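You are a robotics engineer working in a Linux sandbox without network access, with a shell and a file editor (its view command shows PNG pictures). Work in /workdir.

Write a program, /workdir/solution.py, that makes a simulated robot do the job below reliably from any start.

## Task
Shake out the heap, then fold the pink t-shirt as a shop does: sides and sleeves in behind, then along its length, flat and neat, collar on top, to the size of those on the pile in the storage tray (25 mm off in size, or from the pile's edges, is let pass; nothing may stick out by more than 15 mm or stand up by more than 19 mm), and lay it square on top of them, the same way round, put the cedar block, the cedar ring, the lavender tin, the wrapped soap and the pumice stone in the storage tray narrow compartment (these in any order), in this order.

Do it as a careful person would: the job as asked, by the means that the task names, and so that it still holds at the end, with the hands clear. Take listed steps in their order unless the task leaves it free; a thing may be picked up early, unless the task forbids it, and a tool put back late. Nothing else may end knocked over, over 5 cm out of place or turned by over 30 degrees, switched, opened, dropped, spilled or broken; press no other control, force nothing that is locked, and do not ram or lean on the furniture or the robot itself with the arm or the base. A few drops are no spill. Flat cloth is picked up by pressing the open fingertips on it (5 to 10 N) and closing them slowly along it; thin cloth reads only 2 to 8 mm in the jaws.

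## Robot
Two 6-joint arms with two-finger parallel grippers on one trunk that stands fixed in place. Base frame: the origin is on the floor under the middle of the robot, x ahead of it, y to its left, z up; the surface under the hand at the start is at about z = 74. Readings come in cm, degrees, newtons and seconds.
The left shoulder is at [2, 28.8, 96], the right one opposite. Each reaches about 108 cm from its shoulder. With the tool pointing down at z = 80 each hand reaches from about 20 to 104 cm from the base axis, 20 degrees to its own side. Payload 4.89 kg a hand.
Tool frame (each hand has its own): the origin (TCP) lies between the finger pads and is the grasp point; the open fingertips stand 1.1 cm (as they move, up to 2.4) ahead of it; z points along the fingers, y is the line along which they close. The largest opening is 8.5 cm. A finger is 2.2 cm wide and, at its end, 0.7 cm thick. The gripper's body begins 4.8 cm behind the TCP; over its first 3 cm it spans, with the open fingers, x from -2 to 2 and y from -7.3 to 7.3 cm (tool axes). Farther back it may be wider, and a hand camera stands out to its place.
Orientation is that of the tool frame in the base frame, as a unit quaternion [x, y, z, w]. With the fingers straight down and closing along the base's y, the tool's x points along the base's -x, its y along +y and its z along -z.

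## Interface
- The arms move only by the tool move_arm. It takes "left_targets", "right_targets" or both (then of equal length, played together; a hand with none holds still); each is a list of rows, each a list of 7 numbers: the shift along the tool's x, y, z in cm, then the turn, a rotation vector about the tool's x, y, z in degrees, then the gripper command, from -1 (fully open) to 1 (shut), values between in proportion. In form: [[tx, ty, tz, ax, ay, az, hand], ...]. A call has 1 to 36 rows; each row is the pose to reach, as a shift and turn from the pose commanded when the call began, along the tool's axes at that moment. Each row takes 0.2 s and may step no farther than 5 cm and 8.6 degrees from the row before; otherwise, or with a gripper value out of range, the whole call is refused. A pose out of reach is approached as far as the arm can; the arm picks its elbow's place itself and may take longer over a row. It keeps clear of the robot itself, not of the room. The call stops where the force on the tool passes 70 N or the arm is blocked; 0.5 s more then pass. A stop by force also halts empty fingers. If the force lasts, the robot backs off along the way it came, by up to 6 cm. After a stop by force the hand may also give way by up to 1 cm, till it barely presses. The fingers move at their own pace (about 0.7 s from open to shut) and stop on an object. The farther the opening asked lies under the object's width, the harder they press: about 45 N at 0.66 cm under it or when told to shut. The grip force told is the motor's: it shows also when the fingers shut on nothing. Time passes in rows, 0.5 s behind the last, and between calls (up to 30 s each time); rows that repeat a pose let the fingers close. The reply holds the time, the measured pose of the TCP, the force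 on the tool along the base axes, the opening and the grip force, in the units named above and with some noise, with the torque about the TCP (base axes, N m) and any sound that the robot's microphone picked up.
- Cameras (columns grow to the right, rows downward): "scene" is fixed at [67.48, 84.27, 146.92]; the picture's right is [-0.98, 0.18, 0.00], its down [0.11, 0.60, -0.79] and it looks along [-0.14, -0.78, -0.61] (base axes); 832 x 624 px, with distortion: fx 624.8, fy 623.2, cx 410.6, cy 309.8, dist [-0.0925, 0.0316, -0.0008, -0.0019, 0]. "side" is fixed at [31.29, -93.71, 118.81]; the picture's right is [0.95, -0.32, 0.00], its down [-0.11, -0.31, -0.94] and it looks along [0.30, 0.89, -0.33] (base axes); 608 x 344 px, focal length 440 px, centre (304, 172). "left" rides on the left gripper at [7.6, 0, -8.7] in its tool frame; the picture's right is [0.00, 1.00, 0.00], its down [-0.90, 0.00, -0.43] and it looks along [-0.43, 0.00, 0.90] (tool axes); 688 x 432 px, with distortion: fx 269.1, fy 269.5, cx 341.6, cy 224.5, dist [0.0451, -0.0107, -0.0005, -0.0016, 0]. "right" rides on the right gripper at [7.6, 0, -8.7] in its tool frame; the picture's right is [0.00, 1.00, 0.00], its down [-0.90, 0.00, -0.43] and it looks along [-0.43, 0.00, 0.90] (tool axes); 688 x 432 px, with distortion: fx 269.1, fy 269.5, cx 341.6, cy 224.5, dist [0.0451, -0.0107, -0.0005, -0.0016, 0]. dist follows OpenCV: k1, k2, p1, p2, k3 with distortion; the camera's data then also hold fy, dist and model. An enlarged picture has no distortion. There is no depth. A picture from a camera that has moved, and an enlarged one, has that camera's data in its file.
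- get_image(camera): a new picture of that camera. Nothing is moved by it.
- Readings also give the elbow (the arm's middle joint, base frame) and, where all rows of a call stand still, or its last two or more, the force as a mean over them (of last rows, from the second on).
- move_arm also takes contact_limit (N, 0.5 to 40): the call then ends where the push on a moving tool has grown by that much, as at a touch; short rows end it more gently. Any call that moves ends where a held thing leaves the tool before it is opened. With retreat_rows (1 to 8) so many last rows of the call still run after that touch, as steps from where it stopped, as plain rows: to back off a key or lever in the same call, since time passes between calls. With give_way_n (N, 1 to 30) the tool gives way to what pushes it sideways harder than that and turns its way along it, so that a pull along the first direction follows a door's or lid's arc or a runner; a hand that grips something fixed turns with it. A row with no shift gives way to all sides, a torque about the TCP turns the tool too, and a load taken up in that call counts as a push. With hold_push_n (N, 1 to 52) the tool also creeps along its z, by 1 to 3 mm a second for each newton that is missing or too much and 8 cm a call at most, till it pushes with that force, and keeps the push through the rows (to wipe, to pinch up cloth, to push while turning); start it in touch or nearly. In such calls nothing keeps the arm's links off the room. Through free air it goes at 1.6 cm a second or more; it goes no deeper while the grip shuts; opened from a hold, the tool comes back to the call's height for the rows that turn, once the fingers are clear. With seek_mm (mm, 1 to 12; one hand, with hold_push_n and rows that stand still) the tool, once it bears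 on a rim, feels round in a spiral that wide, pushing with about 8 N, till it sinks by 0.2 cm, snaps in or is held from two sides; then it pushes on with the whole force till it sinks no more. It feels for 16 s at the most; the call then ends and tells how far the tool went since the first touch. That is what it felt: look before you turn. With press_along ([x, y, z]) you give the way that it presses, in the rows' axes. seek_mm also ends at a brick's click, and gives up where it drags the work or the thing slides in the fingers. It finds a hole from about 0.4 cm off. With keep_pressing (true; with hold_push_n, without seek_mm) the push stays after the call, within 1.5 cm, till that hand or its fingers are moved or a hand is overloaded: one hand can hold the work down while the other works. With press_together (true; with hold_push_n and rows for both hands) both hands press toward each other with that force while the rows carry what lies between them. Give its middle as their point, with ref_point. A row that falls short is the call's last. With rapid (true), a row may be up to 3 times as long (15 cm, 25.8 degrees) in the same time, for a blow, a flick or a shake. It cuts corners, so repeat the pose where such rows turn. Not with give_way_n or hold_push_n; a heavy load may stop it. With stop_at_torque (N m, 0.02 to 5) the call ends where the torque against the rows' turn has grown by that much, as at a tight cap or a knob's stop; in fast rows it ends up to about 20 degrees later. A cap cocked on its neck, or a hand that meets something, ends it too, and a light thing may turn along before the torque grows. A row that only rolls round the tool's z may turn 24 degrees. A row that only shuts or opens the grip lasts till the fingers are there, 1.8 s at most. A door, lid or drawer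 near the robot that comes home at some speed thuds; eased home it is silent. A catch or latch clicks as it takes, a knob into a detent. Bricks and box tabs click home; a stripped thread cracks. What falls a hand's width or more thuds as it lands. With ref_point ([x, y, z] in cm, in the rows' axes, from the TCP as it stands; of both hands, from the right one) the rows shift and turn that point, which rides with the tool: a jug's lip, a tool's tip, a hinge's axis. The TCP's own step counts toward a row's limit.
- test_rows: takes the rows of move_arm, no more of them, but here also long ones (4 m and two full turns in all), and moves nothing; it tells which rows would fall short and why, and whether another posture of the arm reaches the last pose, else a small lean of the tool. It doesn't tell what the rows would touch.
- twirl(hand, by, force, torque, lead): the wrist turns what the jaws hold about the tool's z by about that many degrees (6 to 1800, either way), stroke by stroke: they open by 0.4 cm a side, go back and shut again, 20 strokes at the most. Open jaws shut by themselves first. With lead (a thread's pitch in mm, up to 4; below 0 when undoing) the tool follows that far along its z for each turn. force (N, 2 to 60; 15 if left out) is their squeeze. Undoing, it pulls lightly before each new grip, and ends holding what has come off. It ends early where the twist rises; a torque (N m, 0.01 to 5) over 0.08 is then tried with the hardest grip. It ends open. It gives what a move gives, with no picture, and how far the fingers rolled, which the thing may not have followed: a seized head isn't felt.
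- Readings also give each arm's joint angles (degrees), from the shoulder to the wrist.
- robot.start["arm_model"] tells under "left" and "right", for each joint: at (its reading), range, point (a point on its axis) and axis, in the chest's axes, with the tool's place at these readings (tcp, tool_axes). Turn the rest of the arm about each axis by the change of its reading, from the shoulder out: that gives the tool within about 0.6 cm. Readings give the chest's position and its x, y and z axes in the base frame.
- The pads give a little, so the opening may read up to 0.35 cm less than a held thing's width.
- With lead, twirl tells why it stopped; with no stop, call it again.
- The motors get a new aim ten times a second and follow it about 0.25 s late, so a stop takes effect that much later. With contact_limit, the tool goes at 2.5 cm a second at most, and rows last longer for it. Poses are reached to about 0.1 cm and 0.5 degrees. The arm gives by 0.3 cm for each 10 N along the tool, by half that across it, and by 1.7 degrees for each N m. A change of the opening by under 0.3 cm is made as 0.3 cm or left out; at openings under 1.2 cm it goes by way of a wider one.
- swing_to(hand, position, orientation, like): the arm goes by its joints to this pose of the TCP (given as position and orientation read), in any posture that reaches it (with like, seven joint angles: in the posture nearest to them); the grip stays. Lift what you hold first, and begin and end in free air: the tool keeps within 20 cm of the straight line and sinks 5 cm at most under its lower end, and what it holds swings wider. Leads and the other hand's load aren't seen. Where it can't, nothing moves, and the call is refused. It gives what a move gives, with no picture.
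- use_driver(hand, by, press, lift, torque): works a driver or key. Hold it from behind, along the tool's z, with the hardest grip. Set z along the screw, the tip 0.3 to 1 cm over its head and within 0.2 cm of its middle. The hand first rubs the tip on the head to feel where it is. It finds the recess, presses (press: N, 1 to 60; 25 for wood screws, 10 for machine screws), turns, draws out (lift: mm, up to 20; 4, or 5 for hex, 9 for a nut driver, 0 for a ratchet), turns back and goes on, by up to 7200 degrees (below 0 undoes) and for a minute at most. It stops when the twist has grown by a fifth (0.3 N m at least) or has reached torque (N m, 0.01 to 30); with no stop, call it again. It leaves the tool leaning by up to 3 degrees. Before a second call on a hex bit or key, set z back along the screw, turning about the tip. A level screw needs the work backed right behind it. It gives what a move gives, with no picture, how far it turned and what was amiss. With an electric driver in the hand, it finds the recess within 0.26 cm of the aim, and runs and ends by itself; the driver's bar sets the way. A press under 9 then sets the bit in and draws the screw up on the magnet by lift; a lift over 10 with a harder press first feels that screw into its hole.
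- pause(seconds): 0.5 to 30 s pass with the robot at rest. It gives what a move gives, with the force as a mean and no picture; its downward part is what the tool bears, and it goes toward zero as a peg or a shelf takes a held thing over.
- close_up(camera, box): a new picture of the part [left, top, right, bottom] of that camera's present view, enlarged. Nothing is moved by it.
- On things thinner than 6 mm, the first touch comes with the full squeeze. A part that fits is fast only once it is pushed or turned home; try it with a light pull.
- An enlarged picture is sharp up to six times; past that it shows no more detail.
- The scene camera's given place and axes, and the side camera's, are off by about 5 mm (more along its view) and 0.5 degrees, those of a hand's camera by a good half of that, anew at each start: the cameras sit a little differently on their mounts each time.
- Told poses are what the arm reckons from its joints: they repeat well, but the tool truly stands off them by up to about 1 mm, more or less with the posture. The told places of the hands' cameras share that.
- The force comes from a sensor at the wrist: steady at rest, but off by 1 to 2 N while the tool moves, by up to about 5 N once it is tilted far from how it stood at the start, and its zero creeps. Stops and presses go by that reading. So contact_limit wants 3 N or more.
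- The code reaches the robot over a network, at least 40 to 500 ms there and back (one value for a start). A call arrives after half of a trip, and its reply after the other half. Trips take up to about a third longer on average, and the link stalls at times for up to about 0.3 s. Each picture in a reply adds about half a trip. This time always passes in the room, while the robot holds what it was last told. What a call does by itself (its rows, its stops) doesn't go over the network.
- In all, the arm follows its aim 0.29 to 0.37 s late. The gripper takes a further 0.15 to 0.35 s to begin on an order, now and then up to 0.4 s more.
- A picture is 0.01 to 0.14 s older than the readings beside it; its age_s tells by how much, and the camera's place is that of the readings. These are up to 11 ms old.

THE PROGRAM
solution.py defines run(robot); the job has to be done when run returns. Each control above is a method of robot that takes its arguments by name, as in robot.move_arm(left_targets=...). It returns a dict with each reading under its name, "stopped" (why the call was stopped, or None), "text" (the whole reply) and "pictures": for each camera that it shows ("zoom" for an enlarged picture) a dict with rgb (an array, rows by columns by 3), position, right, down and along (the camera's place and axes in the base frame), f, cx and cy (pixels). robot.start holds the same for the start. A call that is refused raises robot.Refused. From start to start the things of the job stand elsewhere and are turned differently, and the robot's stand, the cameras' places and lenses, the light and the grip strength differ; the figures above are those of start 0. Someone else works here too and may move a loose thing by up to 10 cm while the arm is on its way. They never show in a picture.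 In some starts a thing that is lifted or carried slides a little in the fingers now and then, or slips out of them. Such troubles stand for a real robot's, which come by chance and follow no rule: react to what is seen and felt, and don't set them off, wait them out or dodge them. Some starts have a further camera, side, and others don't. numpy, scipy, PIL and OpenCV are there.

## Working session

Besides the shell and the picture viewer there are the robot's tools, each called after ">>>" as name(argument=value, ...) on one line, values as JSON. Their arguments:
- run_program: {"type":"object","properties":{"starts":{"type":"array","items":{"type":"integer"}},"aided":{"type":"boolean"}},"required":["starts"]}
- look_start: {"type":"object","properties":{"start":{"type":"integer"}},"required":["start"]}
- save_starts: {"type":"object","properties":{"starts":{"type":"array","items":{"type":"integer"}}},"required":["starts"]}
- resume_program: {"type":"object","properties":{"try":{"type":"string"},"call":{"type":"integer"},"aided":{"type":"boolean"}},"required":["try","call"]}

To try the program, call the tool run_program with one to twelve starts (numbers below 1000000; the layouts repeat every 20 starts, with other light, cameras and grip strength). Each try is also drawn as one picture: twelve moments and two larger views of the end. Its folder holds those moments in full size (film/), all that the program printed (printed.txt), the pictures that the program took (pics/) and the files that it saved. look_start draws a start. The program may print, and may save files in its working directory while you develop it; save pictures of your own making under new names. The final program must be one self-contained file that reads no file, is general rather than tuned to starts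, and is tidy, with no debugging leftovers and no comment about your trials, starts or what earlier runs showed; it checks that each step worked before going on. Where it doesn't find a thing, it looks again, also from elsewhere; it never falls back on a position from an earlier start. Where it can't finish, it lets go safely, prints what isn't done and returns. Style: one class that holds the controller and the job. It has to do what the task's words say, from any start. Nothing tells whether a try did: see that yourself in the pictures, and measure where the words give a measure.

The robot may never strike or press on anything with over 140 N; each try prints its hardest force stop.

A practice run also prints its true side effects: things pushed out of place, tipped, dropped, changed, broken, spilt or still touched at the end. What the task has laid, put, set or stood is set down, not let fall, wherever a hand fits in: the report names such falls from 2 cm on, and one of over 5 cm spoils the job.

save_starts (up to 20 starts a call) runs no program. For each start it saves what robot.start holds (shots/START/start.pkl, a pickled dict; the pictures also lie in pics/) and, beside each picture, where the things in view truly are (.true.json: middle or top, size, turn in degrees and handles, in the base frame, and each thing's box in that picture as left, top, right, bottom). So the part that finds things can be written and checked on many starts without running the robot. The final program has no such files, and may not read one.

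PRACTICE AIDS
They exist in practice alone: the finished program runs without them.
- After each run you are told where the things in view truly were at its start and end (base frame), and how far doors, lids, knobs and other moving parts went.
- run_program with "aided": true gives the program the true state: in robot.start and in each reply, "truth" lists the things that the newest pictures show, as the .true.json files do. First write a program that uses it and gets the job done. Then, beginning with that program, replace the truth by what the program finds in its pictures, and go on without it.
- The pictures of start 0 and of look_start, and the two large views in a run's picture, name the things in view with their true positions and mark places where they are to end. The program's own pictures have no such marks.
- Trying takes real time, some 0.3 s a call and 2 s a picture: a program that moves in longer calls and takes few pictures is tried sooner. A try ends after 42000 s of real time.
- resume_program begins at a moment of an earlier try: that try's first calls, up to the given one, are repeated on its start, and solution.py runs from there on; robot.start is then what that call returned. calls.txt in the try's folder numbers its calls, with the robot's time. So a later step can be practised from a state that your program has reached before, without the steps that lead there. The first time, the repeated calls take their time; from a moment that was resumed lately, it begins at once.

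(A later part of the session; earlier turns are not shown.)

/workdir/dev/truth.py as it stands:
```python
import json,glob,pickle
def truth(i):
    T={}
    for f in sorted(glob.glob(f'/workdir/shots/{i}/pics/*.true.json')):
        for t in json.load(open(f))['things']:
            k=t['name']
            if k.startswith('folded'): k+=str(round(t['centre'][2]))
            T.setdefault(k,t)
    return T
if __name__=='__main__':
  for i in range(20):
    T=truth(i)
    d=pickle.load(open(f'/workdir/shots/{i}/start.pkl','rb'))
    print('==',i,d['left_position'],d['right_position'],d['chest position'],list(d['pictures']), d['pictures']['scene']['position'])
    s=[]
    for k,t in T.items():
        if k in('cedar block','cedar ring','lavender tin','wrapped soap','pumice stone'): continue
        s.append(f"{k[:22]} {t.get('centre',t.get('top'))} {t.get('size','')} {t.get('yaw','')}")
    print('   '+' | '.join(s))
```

```bash
cd /workdir; sed -n 1130,1380p dev/main.py; cat dev/wrap.py dev/x8.py
```

```text
        heights, scores = self.relief(pictures, points, np.arange(TABLE, PILE_TOP + 9, 0.25), 6)
        pink = np.all([self.coloured(self.tones([picture], points, heights), "pinkish") for picture in pictures], 0)
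        heights = cv2.medianBlur((4 * (heights - TABLE) * (pink & (scores > 0.5))).astype("u1"), 7) / 4
        heights += TABLE - PILE_TOP
        on_top = next(iter(self.patches(heights > 0.4, smooth=7, close=7)), np.zeros_like(pink))
        return local[on_top], heights[on_top]

    def judge_pile(self, cloth, heights):
        """How far the laid shirt's shoulders fall short of the pile's, its worst other edge, and its highest hump."""
        def reach(axis, end, stations):
            return np.array([(end * cloth[np.abs(cloth[:, 1 - axis] - station) < 0.5, axis]).max(initial=0.0)
                             for station in stations])

        if len(cloth) < 8 * self.size.prod():
            raise RuntimeError("the shirt has not come to lie on the pile")
        length, width = self.size / 2
        short = length - 2.4 - np.mean(reach(0, 1, (-10.5, 10.5)))
        edges = [reach(0, -1, (-9, 0, 9)) - length, *(reach(1, end, (-13, -4, 5)) - width for end in (1, -1))]
        inner = (np.abs(cloth) < (length - 2, width - 1.5)).all(1)
        return short, np.abs(edges).max(), np.percentile(heights[inner], 99.5) - np.median(heights)

    def neaten(self, collar, half):
        """Smooth the shirt on the pile until it lies flat; tells whether it is good enough to leave."""
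        short = 2.5
        for _ in range(3):
            if short > 1.5:
                self.draw_taut(collar, min(short - 0.4, 2.5))
            self.smooth_shoulders(collar, half)
            short, askew, hump = self.judge_pile(*self.view_pile())
            if askew > 3.5 or (short < 2.0 and hump < 1.7):
                break
            self.travel(**self.abreast(collar, 16, half, PILE_TOP + 20))
        return max(short, askew) < 3.5 and hump < 2.6

    def take_back(self):
        """If the shirt lies on the pile, lift it off and lay it out on the table again."""
        cloth, heights = self.view_pile()
        inner = (np.abs(cloth) < self.pile_size / 2 - 4).all(1)
        if inner.sum() > 1000:
            best = np.linalg.norm(cloth[inner] - cloth[inner].mean(0), axis=1).argmin()
            spot, z = self.to_world(self.pile, cloth[inner][best]), PILE_TOP + heights[inner][best] / 2
            self.travel(left=self.rest("left"))
            self.pinch({"right": self.touch("right", spot, INWARD["right"], z)}, 6.0)
            self.move({"right": self.raised("right", 30)})
            self.unravel(self.take_lowest("right", bunched=True))

    def do_shirt(self):
        """Shake out, fold and lay the shirt, starting afresh from however it lies after a step that went wrong."""
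        carried = False
        for _ in range(8):
            try:
                if carried:
                    self.take_back()
                    carried = False
                folded = self.fold(*self.shake_out())
                self.find_tray()
                carried = True
                if self.neaten(*self.lay_on_pile(*folded)):
                    self.undone.remove("the t-shirt")
                    return
                print("folding the shirt: it does not lie neatly on the pile")
            except (RuntimeError, ValueError) as trouble:
                print("folding the shirt:", trouble)
                self.let_go()
            if self.readings["clock"] > PATIENCE:
                break
        raise RuntimeError("the shirt could not be folded and laid on the pile")

    # ---------------------------------------------------------------- the small things

    @property
    def compartment(self):
        return np.array([*self.to_world(self.tray, (0, COMPARTMENT_OFFSET)), self.tray[2]])

    def beyond(self, name, place, points):
        """How far points lie outside a thing that stands at a place."""
        _, length, width, _ = THINGS[name]
        local = np.abs(self.to_local(place, points))
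        if length == width:
            return np.linalg.norm(local, axis=-1) - length / 2
        return (local - (length / 2, width / 2)).max(-1)

    def spot_thing(self, name, picture, centre, reach):
        """The best match for a thing within reach of centre: its score, its place, and the level that it stands on."""
        look, length, width, height = THINGS[name]
        cell = 0.12
        points = self.grid(centre[0] + np.array([-reach, reach]), centre[1] + np.array([-reach, reach]), cell)
        tones = self.tones([picture], points, BOARD_TOP + height)
        likeness = self.likeness(tones, look) * (points[..., 0] > self.near + 1) * (points[..., 0] < self.far)
        window = self.grid((-40, 41), (-40, 41), 1) * cell

        def match(yaw):
            beyond = self.beyond(name, np.array([0, 0, yaw]), window)
            top = np.clip(0.5 - beyond / cell, 0, 1) * (beyond > -RING_WALL if "ring" in name else 1)
            rest = np.clip(0.5 - (beyond - 0.8) / cell, 0, 1) - top
            scores = cv2.filter2D(likeness, -1, top / top.sum() - rest / rest.sum(), borderType=cv2.BORDER_CONSTANT)
            return scores.max(), *points[np.unravel_index(scores.argmax(), scores.shape)], yaw

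        best = match(self.tray[2])
        if length != width:
            best = max(map(match, max(map(match, range(0, 180, 12)))[3] + np.arange(-7.5, 8, 1.5)))
        place = np.array(best[1:])
        around = np.abs(self.beyond(name, place, points) - 1.0) < 0.5
        if self.coloured(tones, "slate")[around].mean() > 0.3:
            return best[0], place, BOARD_TOP
        return best[0], place, TRAY_FLOOR if self.within(self.tray, TRAY_SIZE, place[:2]) else TABLE

    def locate_things(self):
        """Look into the compartment, at the board and, if need be, round about; gives the places of the things seen."""
        board = self.to_world(self.tray, (TRAY_SIZE[0] / 2 + 12, 4))
        best = dict.fromkeys(THINGS, (0.0, None, None))
        for count, centre in enumerate((self.compartment[:2], board, board + [0, 20], board - [0, 18], self.tray[:2])):
            self.travel(right=self.camera_over("right", centre, 38, back=9.5))
            picture = self.photo("right")
            for name in THINGS:
                best[name] = max(best[name], self.spot_thing(name, picture, centre, 23), key=lambda match: match[0])
            places = {name: place for name, (score, place, _) in best.items() if score > LIKE and not any(
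                other[0] > score and np.linalg.norm(other[1][:2] - place[:2]) < 1.5 for other in best.values())}
            if len(places) == len(THINGS) and (count or all(self.stowed(*thing) for thing in places.items())):
                break
        return places

    def stowed(self, name, place):
        corners = self.to_world(place, self.corners(np.array(THINGS[name][1:3])))
        return self.within(self.compartment, COMPARTMENT_SIZE, corners, 0.8).all()

    def free_slot(self, name, others):
        """The first spot along the compartment that leaves room for the fingers, or else the roomiest; and its room."""
        length, width = THINGS[name][1:3]
        slots = np.arange(length - COMPARTMENT_SIZE[0], COMPARTMENT_SIZE[0] - length, 0.2) / 2
        room = (COMPARTMENT_SIZE[0] - length) / 2 - np.abs(slots)
        for other, place in others.items():
            corners = self.to_local(self.compartment, self.to_world(place, self.corners(np.array(THINGS[other][1:3]))))
            low, high = corners.min(0), corners.max(0)
            if max(low[1], -high[1]) < width / 2 + 0.5:
                room = np.minimum(room, np.maximum(low[0] - slots, slots - high[0]) - length / 2)
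        best = np.minimum(room, FINGER_ROOM).argmax()
        return self.to_world(self.compartment, (slots[best], 0)), room[best]

    def choose_grip(self, name, place, others, room, failures):
        """The grip that keeps the fingers clearest: its yaw, its span, and its yaw in the compartment."""
        _, length, width, _ = THINGS[name]
        lengthwise, crosswise = self.tray[2] + 90, self.tray[2]
        if length == width:
            grips = [(yaw, length, lengthwise if room > 1.4 else crosswise) for yaw in (90, 70, 110, 45, 20, 0, -25)]
        else:
            grips = [(place[2] + 90, length, lengthwise)] * int(room > 1.4) + [(place[2], width, crosswise)]

        def clearance(grip):
            finger = self.grid((-1.1, 1.2), (grip[1] / 2 + 0.9, grip[1] / 2 + 2.2), 0.55).reshape(-1, 2)
            fingers = self.to_world(np.array([*place[:2], grip[0]]), np.vstack([finger, -finger]))
            walls = [np.abs((np.abs(self.to_local(box, fingers)) - np.divide(size, 2)).max(-1)) - 0.3
                     for box, size in ((self.tray, TRAY_SIZE), (self.compartment, COMPARTMENT_SIZE))]
            return min(1.0, np.min(walls + [self.beyond(other, at, fingers) for other, at in others.items()]))

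        grips.sort(key=clearance, reverse=True)
        yaw, span, final_yaw = grips[failures // 2 % len(grips)]
        return clearance((yaw, span)), self.wrap(yaw, 180, 45), span, final_yaw

    def carry_thing(self, name, others, rough, failures):
        """Look at a thing closely, take it, and set it down lengthwise in the compartment."""
        self.travel(right=self.camera_over("right", rough[:2], 24, back=9.5))
        score, place, foot = self.spot_thing(name, self.photo("right"), rough, 12)
        if score < LIKE:
            raise RuntimeError("it is no longer where it was seen")
        goal, room = self.free_slot(name, others)
        _, yaw, span, final_yaw = self.choose_grip(name, place, others, room, failures)
        entry, clear = self.to_world(self.compartment, (COMPARTMENT_SIZE[0] / 2 + 7, 0)), TRAY_RIM + 1.6

        def at(xy, height, angle=final_yaw):
            return {"right": self.pose("right", xy, height + 0.5 - self.drawn_in(span), angle, level=True)}

        def carry(start, end):
            self.move({**at(start[0], clear, start[1]), "pace": GENTLE}, {**at(entry, clear), "pace": 3.5},
                      {**at(end[0], clear, end[1]), "pace": 3.5}, {})
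            if self.readings["right_grip_force"] < 5:
                raise RuntimeError("it has slipped out of the fingers")

        def lower(xy, height, angle):
            self.move({**at(xy, height + 1.0, angle), "pace": 0.5}, {**at(xy, height - 0.1, angle), "pace": 0.15},
                      contact_limit=5, may_stop=True)
            return self.now("right")[2] - at(xy, height)["right"][2] < 1.3

        self.move({**at(place, foot + 5, yaw), "open": {"right": span + 1.8}, "pace": SWIFT}, {})
        score, latest, _ = self.spot_thing(name, self.photo("right"), place, 8)
        if score > LIKE and np.linalg.norm(latest[:2] - place[:2]) > 1.5:
            raise RuntimeError("it has been moved")
        self.move({**at(place, foot, yaw), "pace": 0.5}, contact_limit=8)
        self.move({"open": {"right": span - 0.45}}, {"rows": 2})
        if not span - 0.41 < self.width("right") < span + 0.9 or self.readings["right_grip_force"] < 5:
            raise RuntimeError("the fingers did not get hold of it")
        carry((place, yaw), (goal, final_yaw))
        if not lower(goal, TRAY_FLOOR, final_yaw):
            carry((goal, final_yaw), (place, yaw))
            lower(place, foot, yaw)
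            raise RuntimeError("something is in its way in the compartment")
        self.move({"open": {"right": span + 0.7}}, {**at(goal, clear + 3), "pace": GENTLE})

    def do_things(self):
        """Carry one thing after another, the freest first, until all are seen to lie in the compartment."""
        self.travel(left=self.rest("left"))
        self.find_tray()
        failures = dict.fromkeys(THINGS, 0)
        for _ in range(20):
            places = self.locate_things()
            outside = [name for name in places if not self.stowed(name, places[name])]
            self.undone = [f"the {name}" for name in THINGS if name in outside or name not in places]
            if not outside:
                break

            def others(name):
                return {other: place for other, place in places.items() if other != name}

            def difficulty(name):
                return failures[name] - self.choose_grip(name, places[name], others(name), FINGER_ROOM, 0)[0]

            name = min(outside, key=difficulty)
            try:
                self.carry_thing(name, others(name), places[name], failures[name])
            except RuntimeError as trouble:
                print(f"putting the {name} away:", trouble)
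                failures[name] += 1
                self.move({"open": {"right": min(self.opening["right"] + 1.2, OPEN)}},
                          {"right": self.raised("right", 8), "pace": GENTLE}, may_stop=True)

    # ---------------------------------------------------------------- the job

    def do_job(self):
        self.survey()
        self.clear_tub()
        self.do_shirt()
        self.do_things()

    def withdraw(self):
        if self.tray is not None:
            self.travel(**{hand: self.rest(hand) for hand in SIDE})

    def run(self):
        for part in (self.do_job, self.return_tub, self.withdraw):
            try:
                part()
            except (RuntimeError, ValueError, self.robot.Refused) as trouble:
                print("stopped:", trouble)
                self.let_go()
        print("not done: " + ", ".join(self.undone) if self.undone else "the job is done")


def run(robot):
    ShirtJob(robot).run()


# ======================================================================= development only
import time, json, traceback, builtins
_log = open("log.txt", "w")
_T0 = time.time()


def print(*a):
    builtins.print(*a, file=_log, flush=True)


def fmt(v):
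        if "rgb" in v:
            return "pic"
        return "{" + " ".join(f"{k}:{fmt(x)}" for k, x in v.items() if k not in ("rgb", "tones")) [:300] + "}"
    if isinstance(v, (list, tuple)):
        return "(" + " ".join(map(fmt, v)) + ")"
    if isinstance(v, np.ndarray):
        return "[" + " ".join(f"{x:.1f}" for x in v.ravel()) + "]" if v.size < 10 and v.dtype.kind in 'fi' else f"<{v.shape}>"
    if isinstance(v, (float, np.floating)):
        return f"{v:.3f}" if abs(v) < 1 else f"{v:.1f}"
    return str(v)


STARTS = np.array([[54.5, 13.38, 108.55], [61.09, 15.64, 110.04], [55.78, 5.69, 103.56], [57.25, 19.49, 106.69], [62.82, 15.59, 102.21], [54.45, 13.5, 106.48], [52.14, 20.66, 108.48], [55.82, 4.96, 106.48], [55.04, 10.57, 108.28], [55.0, 11.04, 104.44], [53.74, 16.17, 108.2], [55.04, 10.64, 108.45], [55.9, 4.27, 102.39], [55.35, 8.63, 102.94], [54.61, 12.3, 102.64], [56.49, 21.81, 109.39], [63.46, 25.85, 111.45], [55.75, 5.6, 106.07], [59.71, 21.68, 111.01], [56.08, 0.16, 107.53]])


class Dev(ShirtJob):
    def __init__(self, robot):
        super().__init__(robot)
        self.layout = int(np.linalg.norm(STARTS - robot.start["left_position"], axis=1).argmin())
        self.mock = robot.start.get("mock")
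        self.calls = 0
        self.T = None

    def send(self, tracks, options):
        out = super().send(tracks, options)
        self.calls += 1
        L = self.readings
        print(f"   {time.time()-_T0:.0f}s c{L['clock']:.1f} #{self.robot.n if self.mock else self.calls} n{len(next(iter(tracks.values())))} {fmt(options) if options else ''} {(out or '')[:70]}",
              *[f"| {h[0]} {fmt(self.now(h))} e{np.linalg.norm(self.now(h)[:3]-tracks[h][-1][:3]):.1f} F{fmt(np.array(L[h+'_wrist_force']))} w{L[h+'_gripper_width']} g{L[h+'_grip_force']:.0f}" for h in tracks],
              [l for l in L.get("text", "").split("\n") if "ound" in l] or "")
        self.note(L)
        return out

    def note(self, L):
        for t in L.get("truth") or []:
            if t["name"] == "pink t-shirt" and t != self.T:
                self.T = t
                print("        T", fmt([np.array(p) for p in t["own_corners"] + [t["neck"]]]), {k: v for k, v in t.items() if k not in ("own_corners", "neck", "name", "box", "corners")})

    def photo(self, hand):
        L = self.robot.get_image(camera=hand)
        self.calls += 1
        self.note(L)
        self.things = {t["name"]: t for t in L.get("truth") or []}
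        print(f"   photo #{self.calls} {hand}")
        return dict(self.develop(L["pictures"][hand]), shut=hand in self.holding)

    def zoom(self, hand, place, size, z):
        picture = self.photo(hand)
        u, v, _ = self.project(picture, self.to_world(place, self.corners(size)), z)
        box = [int(max(u.min(), 0)), int(max(v.min(), 0)), int(min(u.max(), 687)), int(min(v.max(), 431))]
        self.robot.close_up(camera=hand, box=box)
        self.calls += 1

    def snap(self, *cams):
        for c in cams:
            if not self.mock:
                try:
                    self.note(self.robot.get_image(camera=c))
                    self.calls += 1
                    if c in SIDE:
                        print(f"   photo #{self.calls} snap")
                except Exception:
                    pass

    def mock_flat(self, s=-1):
        c = self.robot.c
        c.x = np.c_[max(self.near + 5, 26) + 21 + s * -c.uv[:, 0], self.middle + s * (c.uv[:, 1] - 33), 74.3 + 0 * c.uv[:, 0]]
        c.v[:] = 0

    def check(self, name):
        pass


def traced(name):
    inner = getattr(Dev, name)
    static = isinstance(ShirtJob.__dict__.get(name), staticmethod)

    def outer(self, *a, **k):
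        if name != "fit_part":
            print(f"> {name}", fmt(a), fmt(k) if k else "")
        self.check(name)
        out = inner(*a, **k) if static else inner(self, *a, **k)
        if out is not None:
            print(f"< {name}", fmt(out), fmt(self.tub) if name == "read_tub" else "")
        if name.startswith("match_"):
            print("   area", a[0].sum() / 16)
        return out
    setattr(Dev, name, outer)


for _n in """survey find_tray find_tub read_tub move_tub view_cloth pinch release let_go grab_heap heap_top take_lowest stretch lay_diagonal lay_flat
 match_diagonal match_spread neckband far_line grab_tip shake_by_shoulders pinch_line pinch_tip fold_first_side fold_second_side smooth_cuff fit_part end_of
 measure_folded fold_hem measure_fold lay_on_pile draw_taut smooth_shoulders view_pile judge_pile neaten take_back locate_things carry_thing free_slot""".split():
    if hasattr(Dev, _n):
        traced(_n)


def run(robot):
    job = Job(robot)
    try:
        job.run()
    except Exception as e:
        print(traceback.format_exc())
        builtins.print("EXC", repr(e)[:150])
    builtins.print(f"clock {job.readings['clock']:.0f} real {time.time()-_T0:.0f}")



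class Enough(Exception):
    pass


class Job(Dev):
    filming = False
    flips = 0
    looks = 0
    lifted = None

    def check(self, name):
        if not self.mock and name in ("take_lowest", "lay_flat") and time.time() - _T0 > (7000 if name == "take_lowest" else 9500):
            raise Enough(name)

    # ---- mock hooks
    def grab_heap(self, *a):
        hand = super().grab_heap(*a)
        if self.mock:
            self.robot.c.pin[hand] = tuple(v[:1] for v in self.robot.c.pin[hand])
        return hand

    def lay_diagonal(self):
        super().lay_diagonal()
        if self.mock:
            self.mock_flat(1)

    def lay_flat(self, *a, **k):
        super().lay_flat(*a, **k)
        if self.mock:
            self.mock_flat(1)

    def face_up(self, *a):
        self.flips += 1
        out = super().face_up(*a)
        return self.flips > 1 if self.mock else out

    def judge_pile(self, *a):
        return (1.0, 1.0, 1.0) if self.mock else super().judge_pile(*a)

    def spot_thing(self, name, picture, centre, reach):
        if self.mock:
            t = self.robot.T[name]
            return 0.9 * (np.abs(np.array(t["centre"][:2]) - centre[:2]).max() < reach), np.array([*t["centre"][:2], t["yaw"] if t["size"][0] > t["size"][1] + .5 else t["yaw"] + 90 if t["size"][1] > t["size"][0] + .5 else 0.0]), BOARD_TOP
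        out = super().spot_thing(name, picture, centre, reach)
        t = self.things.get(name)
        if out[0] > 0.35 or reach < 20:
            print("   spot", name, reach, fmt(out), "true", t and (t["centre"], t.get("yaw")))
        return out

    def carry_thing(self, name, *a):
        if self.mock:
            self.lifted = name
        super().carry_thing(name, *a)
        if self.mock:
            self.robot.T[name].update(centre=self.now("right")[:3].tolist(), yaw=self.tray[2] + (0 if self.robot.T[name]["size"][0] >= self.robot.T[name]["size"][1] else 90))
            self.lifted = None

    def send(self, tracks, options):
        out = super().send(tracks, options)
        if self.mock and self.lifted and self.opening["right"] < THINGS[self.lifted][1]:
            self.readings = dict(self.readings, right_grip_force=19, right_gripper_width=self.opening["right"] + 0.45)
        return out

    # ---- filming and trials
    def move(self, *legs, **k):
        out = super().move(*legs, **k)
        if self.holding and self.filming:
            self.snap("scene")
        return out

    def view_cloth(self):
        out = super().view_cloth()
        self.snap("scene")
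        return out

    def measure_folded(self, guess, length):
        mask, points, _ = self.view_cloth()
        place, size = self.measure_fold(guess, points[mask])
        _, edges = self.long_edges(place, points[mask])
        print("   widths", np.round(edges[1] - edges[-1], 1)[::2])
        if abs(size[0] - length) > 6 and not self.mock:
            raise RuntimeError("length")
        return place, size, mask, points

    def view_pile(self):
        out = super().view_pile()
        if not self.mock:
            self.zoom("right", self.pile, (46, 38), PILE_TOP + 2)
            self.snap("scene", "side")
        return out

    def look(self, collar, half, back=True):
        try:
            out = self.judge_pile(*self.view_pile())
        except (RuntimeError, ValueError) as e:
            print("   judge:", e)
            out = (0, 0, 0)
        if back:
            self.travel(**self.abreast(collar, 16, half, PILE_TOP + 20))
        return out

    def neaten(self, collar, half):
        self.filming = False
        kind = self.layout % 2
        print("   variant", kind)
        self.look(collar, half)
        self.draw_taut(collar, 2.1, (0.8, 1.15)[kind])
        self.look(collar, half)
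        self.smooth_shoulders(collar, half)
        short, askew, hump = self.look(collar, half)
        if short > 1.8:
            self.draw_taut(collar, min(short - 0.4, 2.0), (0.6, 0.8)[kind])
        self.smooth_shoulders(collar, half - (0, 2)[kind], (2.3, 1.8, 1.3))
        self.look(collar, half, False)
        return True

    def take_back(self):
        if not self.mock and time.time() - _T0 > 9000:
            raise Enough("take_back")
        super().take_back()

    def do_shirt(self):
        print(self.near, self.far, self.left_edge, fmt(self.pile), fmt(self.pile_size), fmt(self.tray))
        self.filming = True
        try:
            super().do_shirt()
        except Enough as e:
            builtins.print("capped", e)
            self.filming = False
            self.let_go()
        self.filming = False

    def return_tub(self):
        if "the t-shirt" not in self.undone and (self.mock or time.time() - _T0 < 11500) and self.flips:
            self.snap("scene")
            self.unravel = lambda hand: self.let_go()
            self.check = lambda name: None
            self.filming = True
            Dev.take_back(self)
            self.undone.append("the t-shirt")
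        super().return_tub()
```

```bash
cd /workdir; cat dev/lg.sh; awk '/> locate_things/{f=1} f' runs/016_start61/log.txt | grep -v "^        T" | cut -c1-210 | head -90
```

```text
#!/bin/bash
# lg.sh RUNDIR [from-pattern]: compact log
awk -v p="${2:-.}" 'f||$0~p{f=1;print}' $1/log.txt | grep -v "photo #\|^< view_cloth\|^> view_cloth\|File \|~~\|\^\^" | awk '/^        T/{t=$0;next}{if(t)print t;t="";print}END{if(t)print t}' | sed -E "s/ +/ /g; s/\{'centre': [^]]*\], //; s/'//g; s/ e0\.[0-4]//g" | cut -c1-230
> locate_things () 
   9466s c310.2 #156 n5   | r [46.0 -10.3 99.6 90.1 -0.1 -9.7] e0.1 F[-1.9 -0.4 0.1] w8.48 g0 
   photo #157 right
   spot wrapped soap 23 (0.525 [36.8 5.1 0.0] 74.0) true ([75.7, -32.8, 75.9], -94.0)
   9481s c314.2 #158 n6   | r [76.7 -27.1 99.7 90.1 0.0 -9.6] e0.1 F[-0.4 -0.6 0.1] w8.48 g0 
   photo #159 right
   spot cedar block 23 (0.818 [77.3 -23.0 87.0] 74.8) true ([77.1, -22.9, 75.9], -94.0)
   spot wrapped soap 23 (0.872 [76.0 -32.6 85.5] 74.8) true ([75.7, -32.8, 75.9], -94.0)
   spot pumice stone 23 (0.836 [74.6 -42.2 85.5] 74.8) true ([74.4, -42.7, 76.2], -94.0)
   spot cedar ring 23 (0.847 [81.8 -38.5 -6.7] 74.8) true ([81.8, -38.7, 75.7], -102.0)
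   spot lavender tin 23 (0.917 [83.3 -28.8 -6.7] 74.8) true ([83.1, -28.8, 76.0], -102.0)
< locate_things {cedar block:[77.3 -23.0 87.0] wrapped soap:[76.0 -32.6 85.5] pumice stone:[74.6 -42.2 85.5] cedar ring:[81.8 -38.5 -6.7] lavender tin:[83.3 -28.8 -6.7]} 
> carry_thing (cedar block {wrapped soap:[76.0 -32.6 85.5] pumice stone:[74.6 -42.2 85.5] cedar ring:[81.8 -38.5 -6.7] lavender tin:[83.3 -28.8 -6.7]} [77.3 -23.0 87.0] 0) 
   9492s c317.3 #160 n4   | r [77.3 -17.3 85.7 90.1 0.0 -9.6] e0.1 F[-1.2 -0.9 0.0] w8.48 g0 
   photo #161 right
   spot cedar block 12 (0.930 [77.3 -22.8 85.5] 74.8) true ([77.1, -22.9, 75.9], -94.0)
> free_slot (cedar block {wrapped soap:[76.0 -32.6 85.5] pumice stone:[74.6 -42.2 85.5] cedar ring:[81.8 -38.5 -6.7] lavender tin:[83.3 -28.8 -6.7]}) 
< free_slot ([31.1 -14.1] 1.9) 
   9501s c320.0 #162 n8   | r [77.3 -22.7 79.8 -4.9 -0.1 0.0] e0.1 F[-1.3 -1.4 0.2] w7.99 g0 
   photo #163 right
   spot cedar block 8 (0.795 [77.0 -23.1 87.0] 74.8) true ([77.1, -22.9, 75.9], -94.0)
   9511s c323.2 #164 n11 {contact_limit:8}  | r [77.3 -22.7 74.7 -4.4 -0.1 -0.1] e0.1 F[-1.0 -0.1 -0.2] w7.99 g0 
   9519s c325.4 #165 n3   | r [77.3 -22.7 74.7 -4.4 0.3 -0.0] e0.0 F[-1.1 -0.1 0.5] w5.99 g24 
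   9544s c332.1 #166 n30   | r [31.1 -14.2 78.7 83.4 -0.2 0.0] e0.2 F[-0.9 0.1 -0.6] w5.99 g24 
   9560s c335.9 #167 n15 {contact_limit:5}  | r [31.1 -14.1 74.4 83.4 -0.2 0.0] e0.1 F[-2.3 -1.1 2.7] w5.99 g23 
   9568s c338.2 #168 n6   | r [31.1 -14.2 81.5 82.9 0.2 0.2] e0.0 F[-1.0 -0.8 -0.1] w6.67 g0 
> locate_things () 
   9572s c339.7 #169 n4   | r [46.0 -10.2 99.7 90.3 0.0 -9.4] e0.1 F[-1.9 -0.1 0.4] w8.53 g0 
   photo #170 right
   spot wrapped soap 23 (0.524 [55.2 5.1 0.0] 74.0) true ([75.7, -32.8, 75.9], -94.0)
   9584s c343.6 #171 n6   | r [76.8 -27.0 99.6 89.8 0.1 -9.7] e0.1 F[-1.5 -0.7 0.1] w8.53 g0 
   photo #172 right
   spot cedar block 23 (0.466 [81.4 -38.0 142.5] 74.8) true ([31.1, -14.2, 75.6], -7.0)
   spot wrapped soap 23 (0.878 [76.0 -32.6 85.5] 74.8) true ([75.7, -32.8, 75.9], -94.0)
   spot pumice stone 23 (0.835 [74.6 -42.2 85.5] 74.8) true ([74.4, -42.7, 76.2], -94.0)
   spot cedar ring 23 (0.848 [81.8 -38.5 -6.7] 74.8) true ([81.8, -38.7, 75.7], -102.0)
   spot lavender tin 23 (0.922 [83.3 -28.8 -6.7] 74.8) true ([83.1, -28.8, 76.0], -102.0)
   9597s c347.0 #173 n4   | r [76.7 -6.8 99.7 90.3 0.2 -9.6] e0.2 F[-0.4 0.3 0.2] w8.53 g0 
   photo #174 right
   spot wrapped soap 23 (0.521 [67.6 8.4 0.0] 74.0) true ([75.7, -32.8, 75.9], -94.0)
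   9611s c350.8 #175 n6   | r [76.6 -45.2 99.7 89.8 -0.5 -9.4] e0.2 F[-1.1 -1.0 -0.4] w8.53 g0 
   photo #176 right
   spot cedar block 23 (0.499 [82.1 -38.6 63.0] 74.8) true ([31.1, -14.2, 75.6], -7.0)
   spot wrapped soap 23 (0.763 [76.1 -33.1 87.0] 74.8) true ([75.7, -32.8, 75.9], -94.0)
   spot pumice stone 23 (0.802 [74.6 -42.9 82.5] 74.8) true ([74.4, -42.7, 76.2], -94.0)
   spot cedar ring 23 (0.812 [82.0 -38.8 -6.7] 74.8) true ([81.8, -38.7, 75.7], -102.0)
   spot lavender tin 23 (0.863 [83.3 -29.5 -6.7] 74.8) true ([83.1, -28.8, 76.0], -102.0)
   9628s c356.0 #177 n6   | r [44.1 -27.2 99.5 90.0 0.1 -9.3] e0.2 F[-0.9 -0.5 0.2] w8.53 g0 
   photo #178 right
   spot wrapped soap 23 (0.544 [53.3 -11.4 175.5] 74.0) true ([75.7, -32.8, 75.9], -94.0)
< locate_things {wrapped soap:[76.0 -32.6 85.5] pumice stone:[74.6 -42.2 85.5] cedar ring:[81.8 -38.5 -6.7] lavender tin:[83.3 -28.8 -6.7]} 
> carry_thing (wrapped soap {pumice stone:[74.6 -42.2 85.5] cedar ring:[81.8 -38.5 -6.7] lavender tin:[83.3 -28.8 -6.7]} [76.0 -32.6 85.5] 0) 
   9645s c360.2 #179 n6   | r [75.9 -26.9 85.8 90.0 0.2 -9.4] e0.1 F[-1.4 -0.9 -0.7] w8.53 g0 
   photo #180 right
   spot wrapped soap 12 (0.892 [76.0 -32.6 85.5] 74.8) true ([75.7, -32.8, 75.9], -94.0)
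> free_slot (wrapped soap {pumice stone:[74.6 -42.2 85.5] cedar ring:[81.8 -38.5 -6.7] lavender tin:[83.3 -28.8 -6.7]}) 
< free_slot ([31.2 -14.2] 1.9) 
   9657s c364.3 #181 n8   | r [76.0 -32.6 79.7 -4.5 0.2 -0.5] e0.1 F[-1.7 -0.9 -0.1] w7.91 g0 
   photo #182 right
   spot wrapped soap 8 (0.796 [75.5 -32.9 85.5] 74.8) true ([75.7, -32.8, 75.9], -94.0)
   9666s c367.6 #183 n11 {contact_limit:8}  | r [75.9 -32.6 74.8 -4.5 0.0 0.1] e0.1 F[-0.9 -0.5 0.0] w7.91 g0 
   9675s c370.1 #184 n3   | r [75.8 -32.6 74.8 -4.5 -0.1 0.0] e0.0 F[-1.4 -0.6 3.4] w6.21 g24 
   9699s c376.9 #185 n30   | r [31.2 -14.3 78.6 83.2 0.0 0.2] e0.1 F[-0.9 -0.3 -0.8] w6.21 g24 
   9708s c378.8 #186 n15 {contact_limit:5} stopped in row 6 (right hand): the force on the tool changed by as muc | r [31.3 -14.2 76.7 83.2 0.0 0.2] e2.4 F[-1.7 -0.7 0.8] w6.21 g24 
   9738s c385.3 #187 n29   | r [76.0 -32.5 78.4 -4.4 -0.1 -0.3] e0.1 F[-0.4 0.2 -0.2] w6.21 g24 
   9752s c388.6 #188 n14 {contact_limit:5} stopped in row 13 (right hand): the force on the tool changed by as mu | r [75.9 -32.5 75.2 -4.2 -0.2 0.1] e0.6 F[-0.5 -0.7 0.8] w6.21 g24 
putting the wrapped soap away: something is in its way in the compartment
   9761s c391.1 #189 n7   | r [75.9 -32.6 83.2 -4.7 -0.3 0.2] e0.1 F[-0.6 -0.9 -0.4] w6.99 g0 
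> locate_things () 
   9768s c393.5 #190 n8   | r [45.8 -10.4 99.6 90.2 0.5 -9.4] e0.3 F[-1.2 -1.1 0.2] w8.32 g0 
   photo #191 right
   spot wrapped soap 23 (0.524 [55.0 5.1 0.0] 74.0) true ([75.9, -32.5, 75.9], -95.0)
   9779s c396.9 #192 n6   | r [76.7 -27.0 99.6 89.7 -0.3 -9.5] e0.1 F[-1.2 -0.5 -0.1] w8.32 g0 
   photo #193 right
   spot cedar block 23 (0.467 [81.6 -38.2 145.5] 74.8) true ([31.1, -14.2, 75.6], -7.0)
   spot wrapped soap 23 (0.757 [76.2 -32.4 85.5] 74.8) true ([75.9, -32.5, 75.9], -95.0)
   spot pumice stone 23 (0.829 [74.6 -42.2 84.0] 74.8) true ([74.4, -42.7, 76.2], -94.0)
   spot cedar ring 23 (0.846 [81.8 -38.5 -6.7] 74.8) true ([81.8, -38.7, 75.7], -102.0)
   spot lavender tin 23 (0.921 [83.3 -28.8 -6.7] 74.8) true ([83.1, -28.8, 76.0], -102.0)
   9792s c400.2 #194 n4   | r [76.6 -7.0 99.7 90.2 -0.1 -9.5] e0.1 F[-1.0 0.1 -0.7] w8.32 g0 
   photo #195 right
   spot wrapped soap 23 (0.525 [56.8 -0.4 0.0] 74.0) true ([75.9, -32.5, 75.9], -95.0)
   9803s c403.7 #196 n6   | r [76.8 -45.0 99.8 90.2 -0.1 -9.5] e0.1 F[-1.1 0.3 -0.2] w8.32 g0 
   photo #197 right
   spot cedar block 23 (0.506 [81.8 -39.0 60.0] 74.8) true ([31.1, -14.2, 75.6], -7.0)
   spot wrapped soap 23 (0.804 [76.2 -32.8 85.5] 74.8) true ([75.9, -32.5, 75.9], -95.0)
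   spot pumice stone 23 (0.789 [74.6 -42.9 82.5] 74.8) true ([74.4, -42.7, 76.2], -94.0)
   spot cedar ring 23 (0.799 [81.8 -38.8 -6.7] 74.8) true ([81.8, -38.7, 75.7], -102.0)
   spot lavender tin 23 (0.857 [83.3 -29.5 -6.7] 74.8) true ([83.1, -28.8, 76.0], -102.0)
   9814s c407.0 #198 n6   | r [44.0 -27.1 99.5 89.8 0.1 -9.4] e0.2 F[-0.9 -0.4 -0.4] w8.32 g0 
```

```bash
cd /workdir; ls runs/016_start61/pics | sed -n 1,200p | grep png | tr '\n' ' ' | cut -c1-1500; echo; for s in 61 63 68 74 75 79; do echo "== $s"; cat runs/016_start$s/printed.txt | head -5; grep -n "putting\|not done\|job is done" runs/016_start$s/log.txt | cut -c1-150 | head -30; done
```

```text
000_left.png 000_right.png 000_scene.png 000_side.png 002_left.png 003_right.png 005_left.png 006_right.png 009_right.png 011_left.png 013_left.png 025_left.png 027_left.png 028_right.png 030_scene.png 032_right.png 034_right.png 038_scene.png 041_scene.png 042_left.png 044_scene.png 047_scene.png 050_scene.png 052_scene.png 054_scene.png 056_scene.png 057_right.png 059_scene.png 062_scene.png 065_scene.png 067_scene.png 069_scene.png 071_scene.png 072_left.png 074_scene.png 077_scene.png 079_scene.png 081_scene.png 083_scene.png 086_scene.png 089_left.png 090_right.png 091_scene.png 098_scene.png 100_scene.png 101_left.png 103_scene.png 107_scene.png 109_scene.png 111_scene.png 113_scene.png 115_scene.png 116_right.png 118_scene.png 120_scene.png 122_scene.png 124_scene.png 126_scene.png 128_scene.png 131_left.png 132_right.png 133_scene.png 139_scene.png 141_scene.png 143_scene.png 144_right.png 146_scene.png 148_scene.png 150_scene.png 152_scene.png 154_scene.png 156_scene.png 159_left.png 160_right.png 161_scene.png 171_right.png 173_right.png 175_right.png 177_right.png 180_right.png 188_right.png 190_right.png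 192_right.png 194_right.png 197_right.png 199_right.png 201_right.png 211_right.png 214_right.png 216_right.png 218_right.png 220_right.png 222_right.png 224_right.png 232_right.png 234_right.png 236_right.png 239_right.png 241_right.png 243_right.png 

== 61
capped take_lowest
clock 1299 real 12989
386:putting the wrapped soap away: something is in its way in the compartment
426:putting the pumice stone away: it has slipped out of the fingers
468:putting the cedar ring away: something is in its way in the compartment
510:putting the lavender tin away: something is in its way in the compartment
552:putting the wrapped soap away: something is in its way in the compartment
594:putting the pumice stone away: something is in its way in the compartment
636:putting the cedar ring away: something is in its way in the compartment
677:putting the lavender tin away: it has slipped out of the fingers
719:putting the wrapped soap away: something is in its way in the compartment
761:putting the pumice stone away: something is in its way in the compartment
803:putting the cedar ring away: something is in its way in the compartment
845:putting the lavender tin away: something is in its way in the compartment
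887:putting the wrapped soap away: it has slipped out of the fingers
928:putting the pumice stone away: something is in its way in the compartment
969:putting the cedar ring away: something is in its way in the compartment
1010:putting the lavender tin away: something is in its way in the compartment
1051:putting the pumice stone away: something is in its way in the compartment
1092:putting the cedar ring away: something is in its way in the compartment
1133:putting the lavender tin away: something is in its way in the compartment
1157:not done: the cedar block, the wrapped soap, the pumice stone, the cedar ring, the lavender tin
== 63
capped take_lowest
clock 531 real 9353
337:putting the pumice stone away: it has slipped out of the fingers
419:putting the pumice stone away: it has slipped out of the fingers
449:putting the pumice stone away: something is in its way in the compartment
508:the job is done
== 68
capped take_lowest
clock 457 real 8817
299:putting the cedar block away: it has been moved
446:putting the cedar block away: it has slipped out of the fingers
493:not done: the lavender tin
== 74
capped take_lowest
clock 567 real 11343
574:not done: the t-shirt
== 75
clock 614 real 12938
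433:putting the wrapped soap away: it has slipped out of the fingers
580:not done: the t-shirt
== 79
clock 1589 real 15687
486:putting the wrapped soap away: something is in its way in the compartment
526:putting the pumice stone away: something is in its way in the compartment
566:putting the cedar ring away: something is in its way in the compartment
606:putting the lavender tin away: something is in its way in the compartment
635:putting the wrapped soap away: it is no longer where it was seen
675:putting the pumice stone away: something is in its way in the compartment
715:putting the cedar ring away: something is in its way in the compartment
755:putting the lavender tin away: something is in its way in the compartment
795:putting the wrapped soap away: something is in its way in the compartment
835:putting the pumice stone away: something is in its way in the compartment
875:putting the cedar ring away: something is in its way in the compartment
915:putting the lavender tin away: something is in its way in the compartment
955:putting the wrapped soap away: something is in its way in the compartment
995:putting the pumice stone away: something is in its way in the compartment
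1035:putting the cedar ring away: something is in its way in the compartment
1075:putting the lavender tin away: something is in its way in the compartment
1115:putting the wrapped soap away: something is in its way in the compartment
1155:putting the pumice stone away: something is in its way in the compartment
1195:putting the cedar ring away: something is in its way in the compartment
1216:not done: the cedar block, the wrapped soap, the pumice stone, the cedar ring, the lavender tin
```

```bash
cd /workdir; cat dev/cases.py; cat dev/t10.py; cat dev/show.py
```

```text
"""all view_cloth pairs of given runs as (name, job, pictures, truth)"""
import sys,re,glob,pickle; sys.path.insert(0,'/workdir/dev')
from views import *
import main
def job(d):
    J=main.ShirtJob.__new__(main.ShirtJob); J.holding=set(); J.tub=None
    for l in open(d+'/log.txt'):
        m=re.match(r'([\d.]+) ([\d.]+) ([\d.]+) \[(.*?)\] \[(.*?)\] \[(.*?)\]',l)
        if m:
            J.near,J.far,J.left_edge=map(float,m.groups()[:3]); J.pile,J.pile_size,J.tray=(np.array(g.split(),float) for g in m.groups()[3:])
            J.tub=np.array([J.far-12.1,J.middle-14,180.]); return J
def cases(dirs):
    for d in dirs:
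        J=job(d) or job('runs/009_'+d.split('_')[-1]); P=photos(d)
        for k in range(len(P)-1):
            if P[k][0]=='view_cloth' and 'left' in P[k][1] and P[k+1][0]=='view_cloth':
                pics={h:dict(J.develop({a:b for a,b in load(P[k+i][1]).items() if not isinstance(b,str)}),shut=False) for i,h in enumerate(('left','right'))}
                yield d.split('/')[-1].replace('_start','s')[1:]+P[k][3],J,pics,P[k+1][2]
def shirt_view(J,pic,place,l=(44,72),w=(-30,30),res=.15):
    G=J.grid(l,w,res)[::-1,::-1]; u,v,_=J.project(pic,J.to_world(place,G),74.4)
    return cv2.remap(pic['rgb'],u,v,cv2.INTER_LINEAR)
from cases import *
from main import *
from truth import truth
J=job('runs/015_start42'); J.near=0; J.far=200
def pic(p): return dict(J.develop({a:b for a,b in load(p).items() if not isinstance(b,str)}),shut=False)
ims=[]
for d in sorted(glob.glob('runs/00[56]_*')):
    T=truth(int(d.split('start')[1])%20); p=sorted(glob.glob(d+'/pics/*_right.png'))[-1]; P=pic(p)
    tip=P['position'][:2]+[0,7.6]
    out=[]
    for n in THINGS:
        c=np.array(T[n]['centre'][:2])
        if np.linalg.norm(c-tip)<9:
            s,pl,f=J.spot_thing(n,P,c,8); out.append(f"{n[-5:]} d{np.linalg.norm(c-tip):.0f} {s:.2f} {(pl[:2]-c).round(1)} {f}")
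    print(p[5:],P['position'].round(0),*out,sep=' | '); ims.append(cv2.resize(P['rgb'],None,fx=.5,fy=.5))
save('dev/o.png',tile(ims,4))
"""python3 dev/show.py COLS WIDTH pic[:l,t,r,b] ... -> dev/o.png"""
import sys
from PIL import Image, ImageDraw
c,w=int(sys.argv[1]),int(sys.argv[2]); ims=[]
for a in sys.argv[3:]:
    p,*b=a.split(':'); i=Image.open(p).convert('RGB')
    if b: i=i.crop(tuple(map(int,b[0].split(','))))
    i=i.resize((w,round(i.size[1]*w/i.size[0])),Image.LANCZOS); ImageDraw.Draw(i).text((3,3),p.split('/')[-3][4:]+' '+p.split('/')[-1][:-4],fill=(0,255,0)); ims.append(i)
h=max(i.size[1] for i in ims); o=Image.new('RGB',(c*w,h*((len(ims)+c-1)//c)))
for k,i in enumerate(ims): o.paste(i,(k%c*w,k//c*h))
o.save('/workdir/dev/o.png')
```

```bash
cd /workdir; ls runs/016_start79/pics | grep right.png | tr '\n' ' ' | cut -c1-900; echo; ls runs/016_start68/pics | grep right.png | tail -12 | tr '\n' ' '; python3 dev/show.py 2 688 runs/016_start61/pics/$(ls runs/016_start61/pics | grep right.png | awk -F_ '$1>180' | head -1) runs/016_start79/pics/$(ls runs/016_start79/pics | grep right.png | tail -5 | head -1) runs/016_start68/pics/$(ls runs/016_start68/pics | grep right.png | tail -5 | head -1) runs/016_start75/pics/$(ls runs/016_start75/pics | grep right.png | tail -1)
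```

```text
000_right.png 003_right.png 007_right.png 009_right.png 029_right.png 032_right.png 034_right.png 057_right.png 086_right.png 098_right.png 114_right.png 129_right.png 142_right.png 154_right.png 161_right.png 167_right.png 170_right.png 183_right.png 185_right.png 186_right.png 194_right.png 196_right.png 197_right.png 205_right.png 207_right.png 208_right.png 216_right.png 218_right.png 219_right.png 225_right.png 227_right.png 229_right.png 231_right.png 233_right.png 241_right.png 243_right.png 246_right.png 248_right.png 250_right.png 252_right.png 254_right.png 264_right.png 266_right.png 268_right.png 271_right.png 273_right.png 275_right.png 277_right.png 287_right.png 289_right.png 291_right.png 293_right.png 295_right.png 298_right.png 300_right.png 309_right.png 312_right.png 314_right.png 316_right.png 318_right.png 320_right.png 322_right.png 332_right.png 334_right.png 336_

217_right.png 219_right.png 222_right.png 224_right.png 226_right.png 228_right.png 230_right.png 238_right.png 240_right.png 242_right.png 245_right.png 247_right.png 
```

View /workdir/dev/o.png

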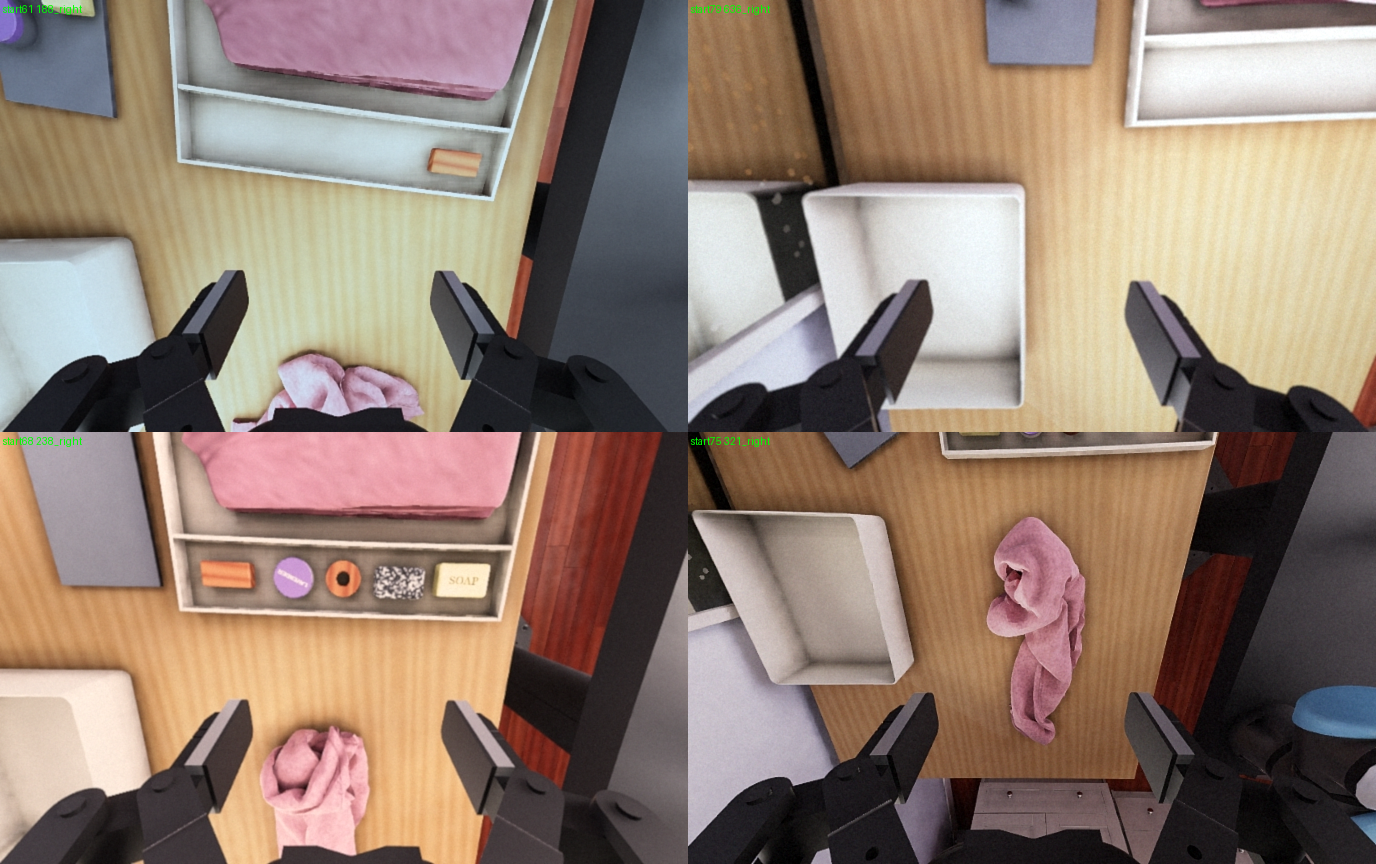

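```bash
cd /workdir; ls runs/016_start61/pics | grep -v png | tail -5; cat dev/views.py | head -40; cat dev/t9.py; ls shots | tr '\n' ' '; ls shots/0 shots/0/pics
```

```text
594_right.json
596_right.json
598_right.json
608_left.json
617_left.json
"""python3 dev/views.py RUNDIR [out] : all view_cloth pairs as orthos with truth marks."""
import sys,re,glob; sys.path.insert(0,'/workdir/dev')
from vis import *
def photos(d):
    L=open(d+'/log.txt').read().split('\n')
    P=[p for p in sorted(glob.glob(d+'/pics/*.png')) if '/000_' not in p and ('left' in p or 'right' in p)]
    n=-1; ctx=''; T=None; out=[]
    for l in L:
        if l.startswith('        T'):
            T=np.array([[float(v) for v in g.split()] for g in re.findall(r'\[([-\d. ]+)\]',l)[:5]])
        if l.startswith('> '): ctx=l.split()[1]
        if l.startswith('   photo'):
            n+=1
            if n<len(P): out.append((ctx,P[n],T,l.split()[1]))
    return out
def pair(a,b,x,y,res,z=74.4):
    A,B=load(a),load(b); ia,ib=ortho(A,z,x,y,res),ortho(B,z,x,y,res)
    mid=(A['position'][1]+B['position'][1])/2
    c=int((y[1]-mid)/res); im=ib.copy(); im[:,:c]=ia[:,:c]; return im
def marks(im,T,x,y,res):
    if T is not None:
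        for p,n in zip(T,'HHSSN'):
            q=(int((y[1]-p[1])/res),int((x[1]-p[0])/res)); cv2.circle(im,q,3,(0,0,255),-1); cv2.putText(im,n,(q[0]+3,q[1]),0,.5,(0,0,255),2)
    return im
def views(d,res=.22):
    P=photos(d); ims=[]
    for k in range(len(P)-1):
        if P[k][0]=='view_cloth' and 'left' in P[k][1] and P[k+1][0]=='view_cloth':
            m=(load(P[k][1])['position']+load(P[k+1][1])['position'])/2
            x=(m[0]-36,m[0]+42); y=(m[1]-46,m[1]+46)
            ims.append(label(marks(grid(pair(P[k][1],P[k+1][1],x,y,res),x,y,res),P[k+1][2],x,y,res),'    '+d.split('/')[-1][4:]+P[k][3]))
    return ims
if __name__=='__main__':
    ims=[]
    for a in sys.argv[1:]:
        d,*sel=a.split(':'); v=views(d)
        ims+= [v[int(i)] for i in sel[0].split(',')] if sel else v
    save('/workdir/dev/o.png',tile(ims,min(4,len(ims))))
from cases import *
from main import *
J=job('runs/015_start42'); J.near=0; J.far=200
def pic(p): return dict(J.develop({a:b for a,b in load(p).items() if not isinstance(b,str)}),shut=False)
ims=[]
for d in sorted(glob.glob('runs/00[5678]_*')+glob.glob('runs/015_start42')):
    T={t['name']:t for t in json.load(open(glob.glob('shots/%d/pics/000_scene.true.json'%(int(d.split('start')[1])%20))[0]))} if 0 else None
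    from truth import truth
    T=truth(int(d.split('start')[1])%20); c=np.array(T['lavender tin']['centre'][:2]); done=0
    for p in sorted(glob.glob(d+'/pics/*_right.png')):
        if '/000' in p: continue
        j=json.load(open(p[:-4]+'.json')); pos=np.array(j['position'])
        if np.linalg.norm(pos[:2]-c)>14 or pos[2]>116 or pos[2]<105: continue
        P=pic(p); r={n:J.spot_thing(n,P,pos[:2],23) for n in THINGS}
        tin=r['lavender tin'][1]; G=J.grid(tin[0]+np.array([-4,4]),tin[1]+np.array([-4,4]),.05); t=J.tones([P],G,77.2); m=np.linalg.norm(G-tin[:2],axis=-1)<2
        print(p[5:],round(pos[2]),[round(float(v[0]),2) for v in r.values()],'err',(tin[:2]-c).round(1),'red',np.percentile(t[m][:,0],[10,50,90]).round(2),'blue',np.percentile(t[m][:,1],[10,50,90]).round(2))
        u,v,_=J.project(P,G,77.2); ims.append(cv2.remap(P['rgb'],u,v,1)); break
save('dev/o.png',tile(ims,10))
0 1 10 11 12 13 14 15 16 17 18 19 2 3 4 5 6 7 8 9 shots/0:
pics
start.pkl

shots/0/pics:
000_left.json
000_left.png
000_left.true.json
000_right.json
000_right.png
000_right.true.json
000_scene.json
000_scene.png
000_scene.true.json
000_side.json
000_side.png
000_side.true.json
```

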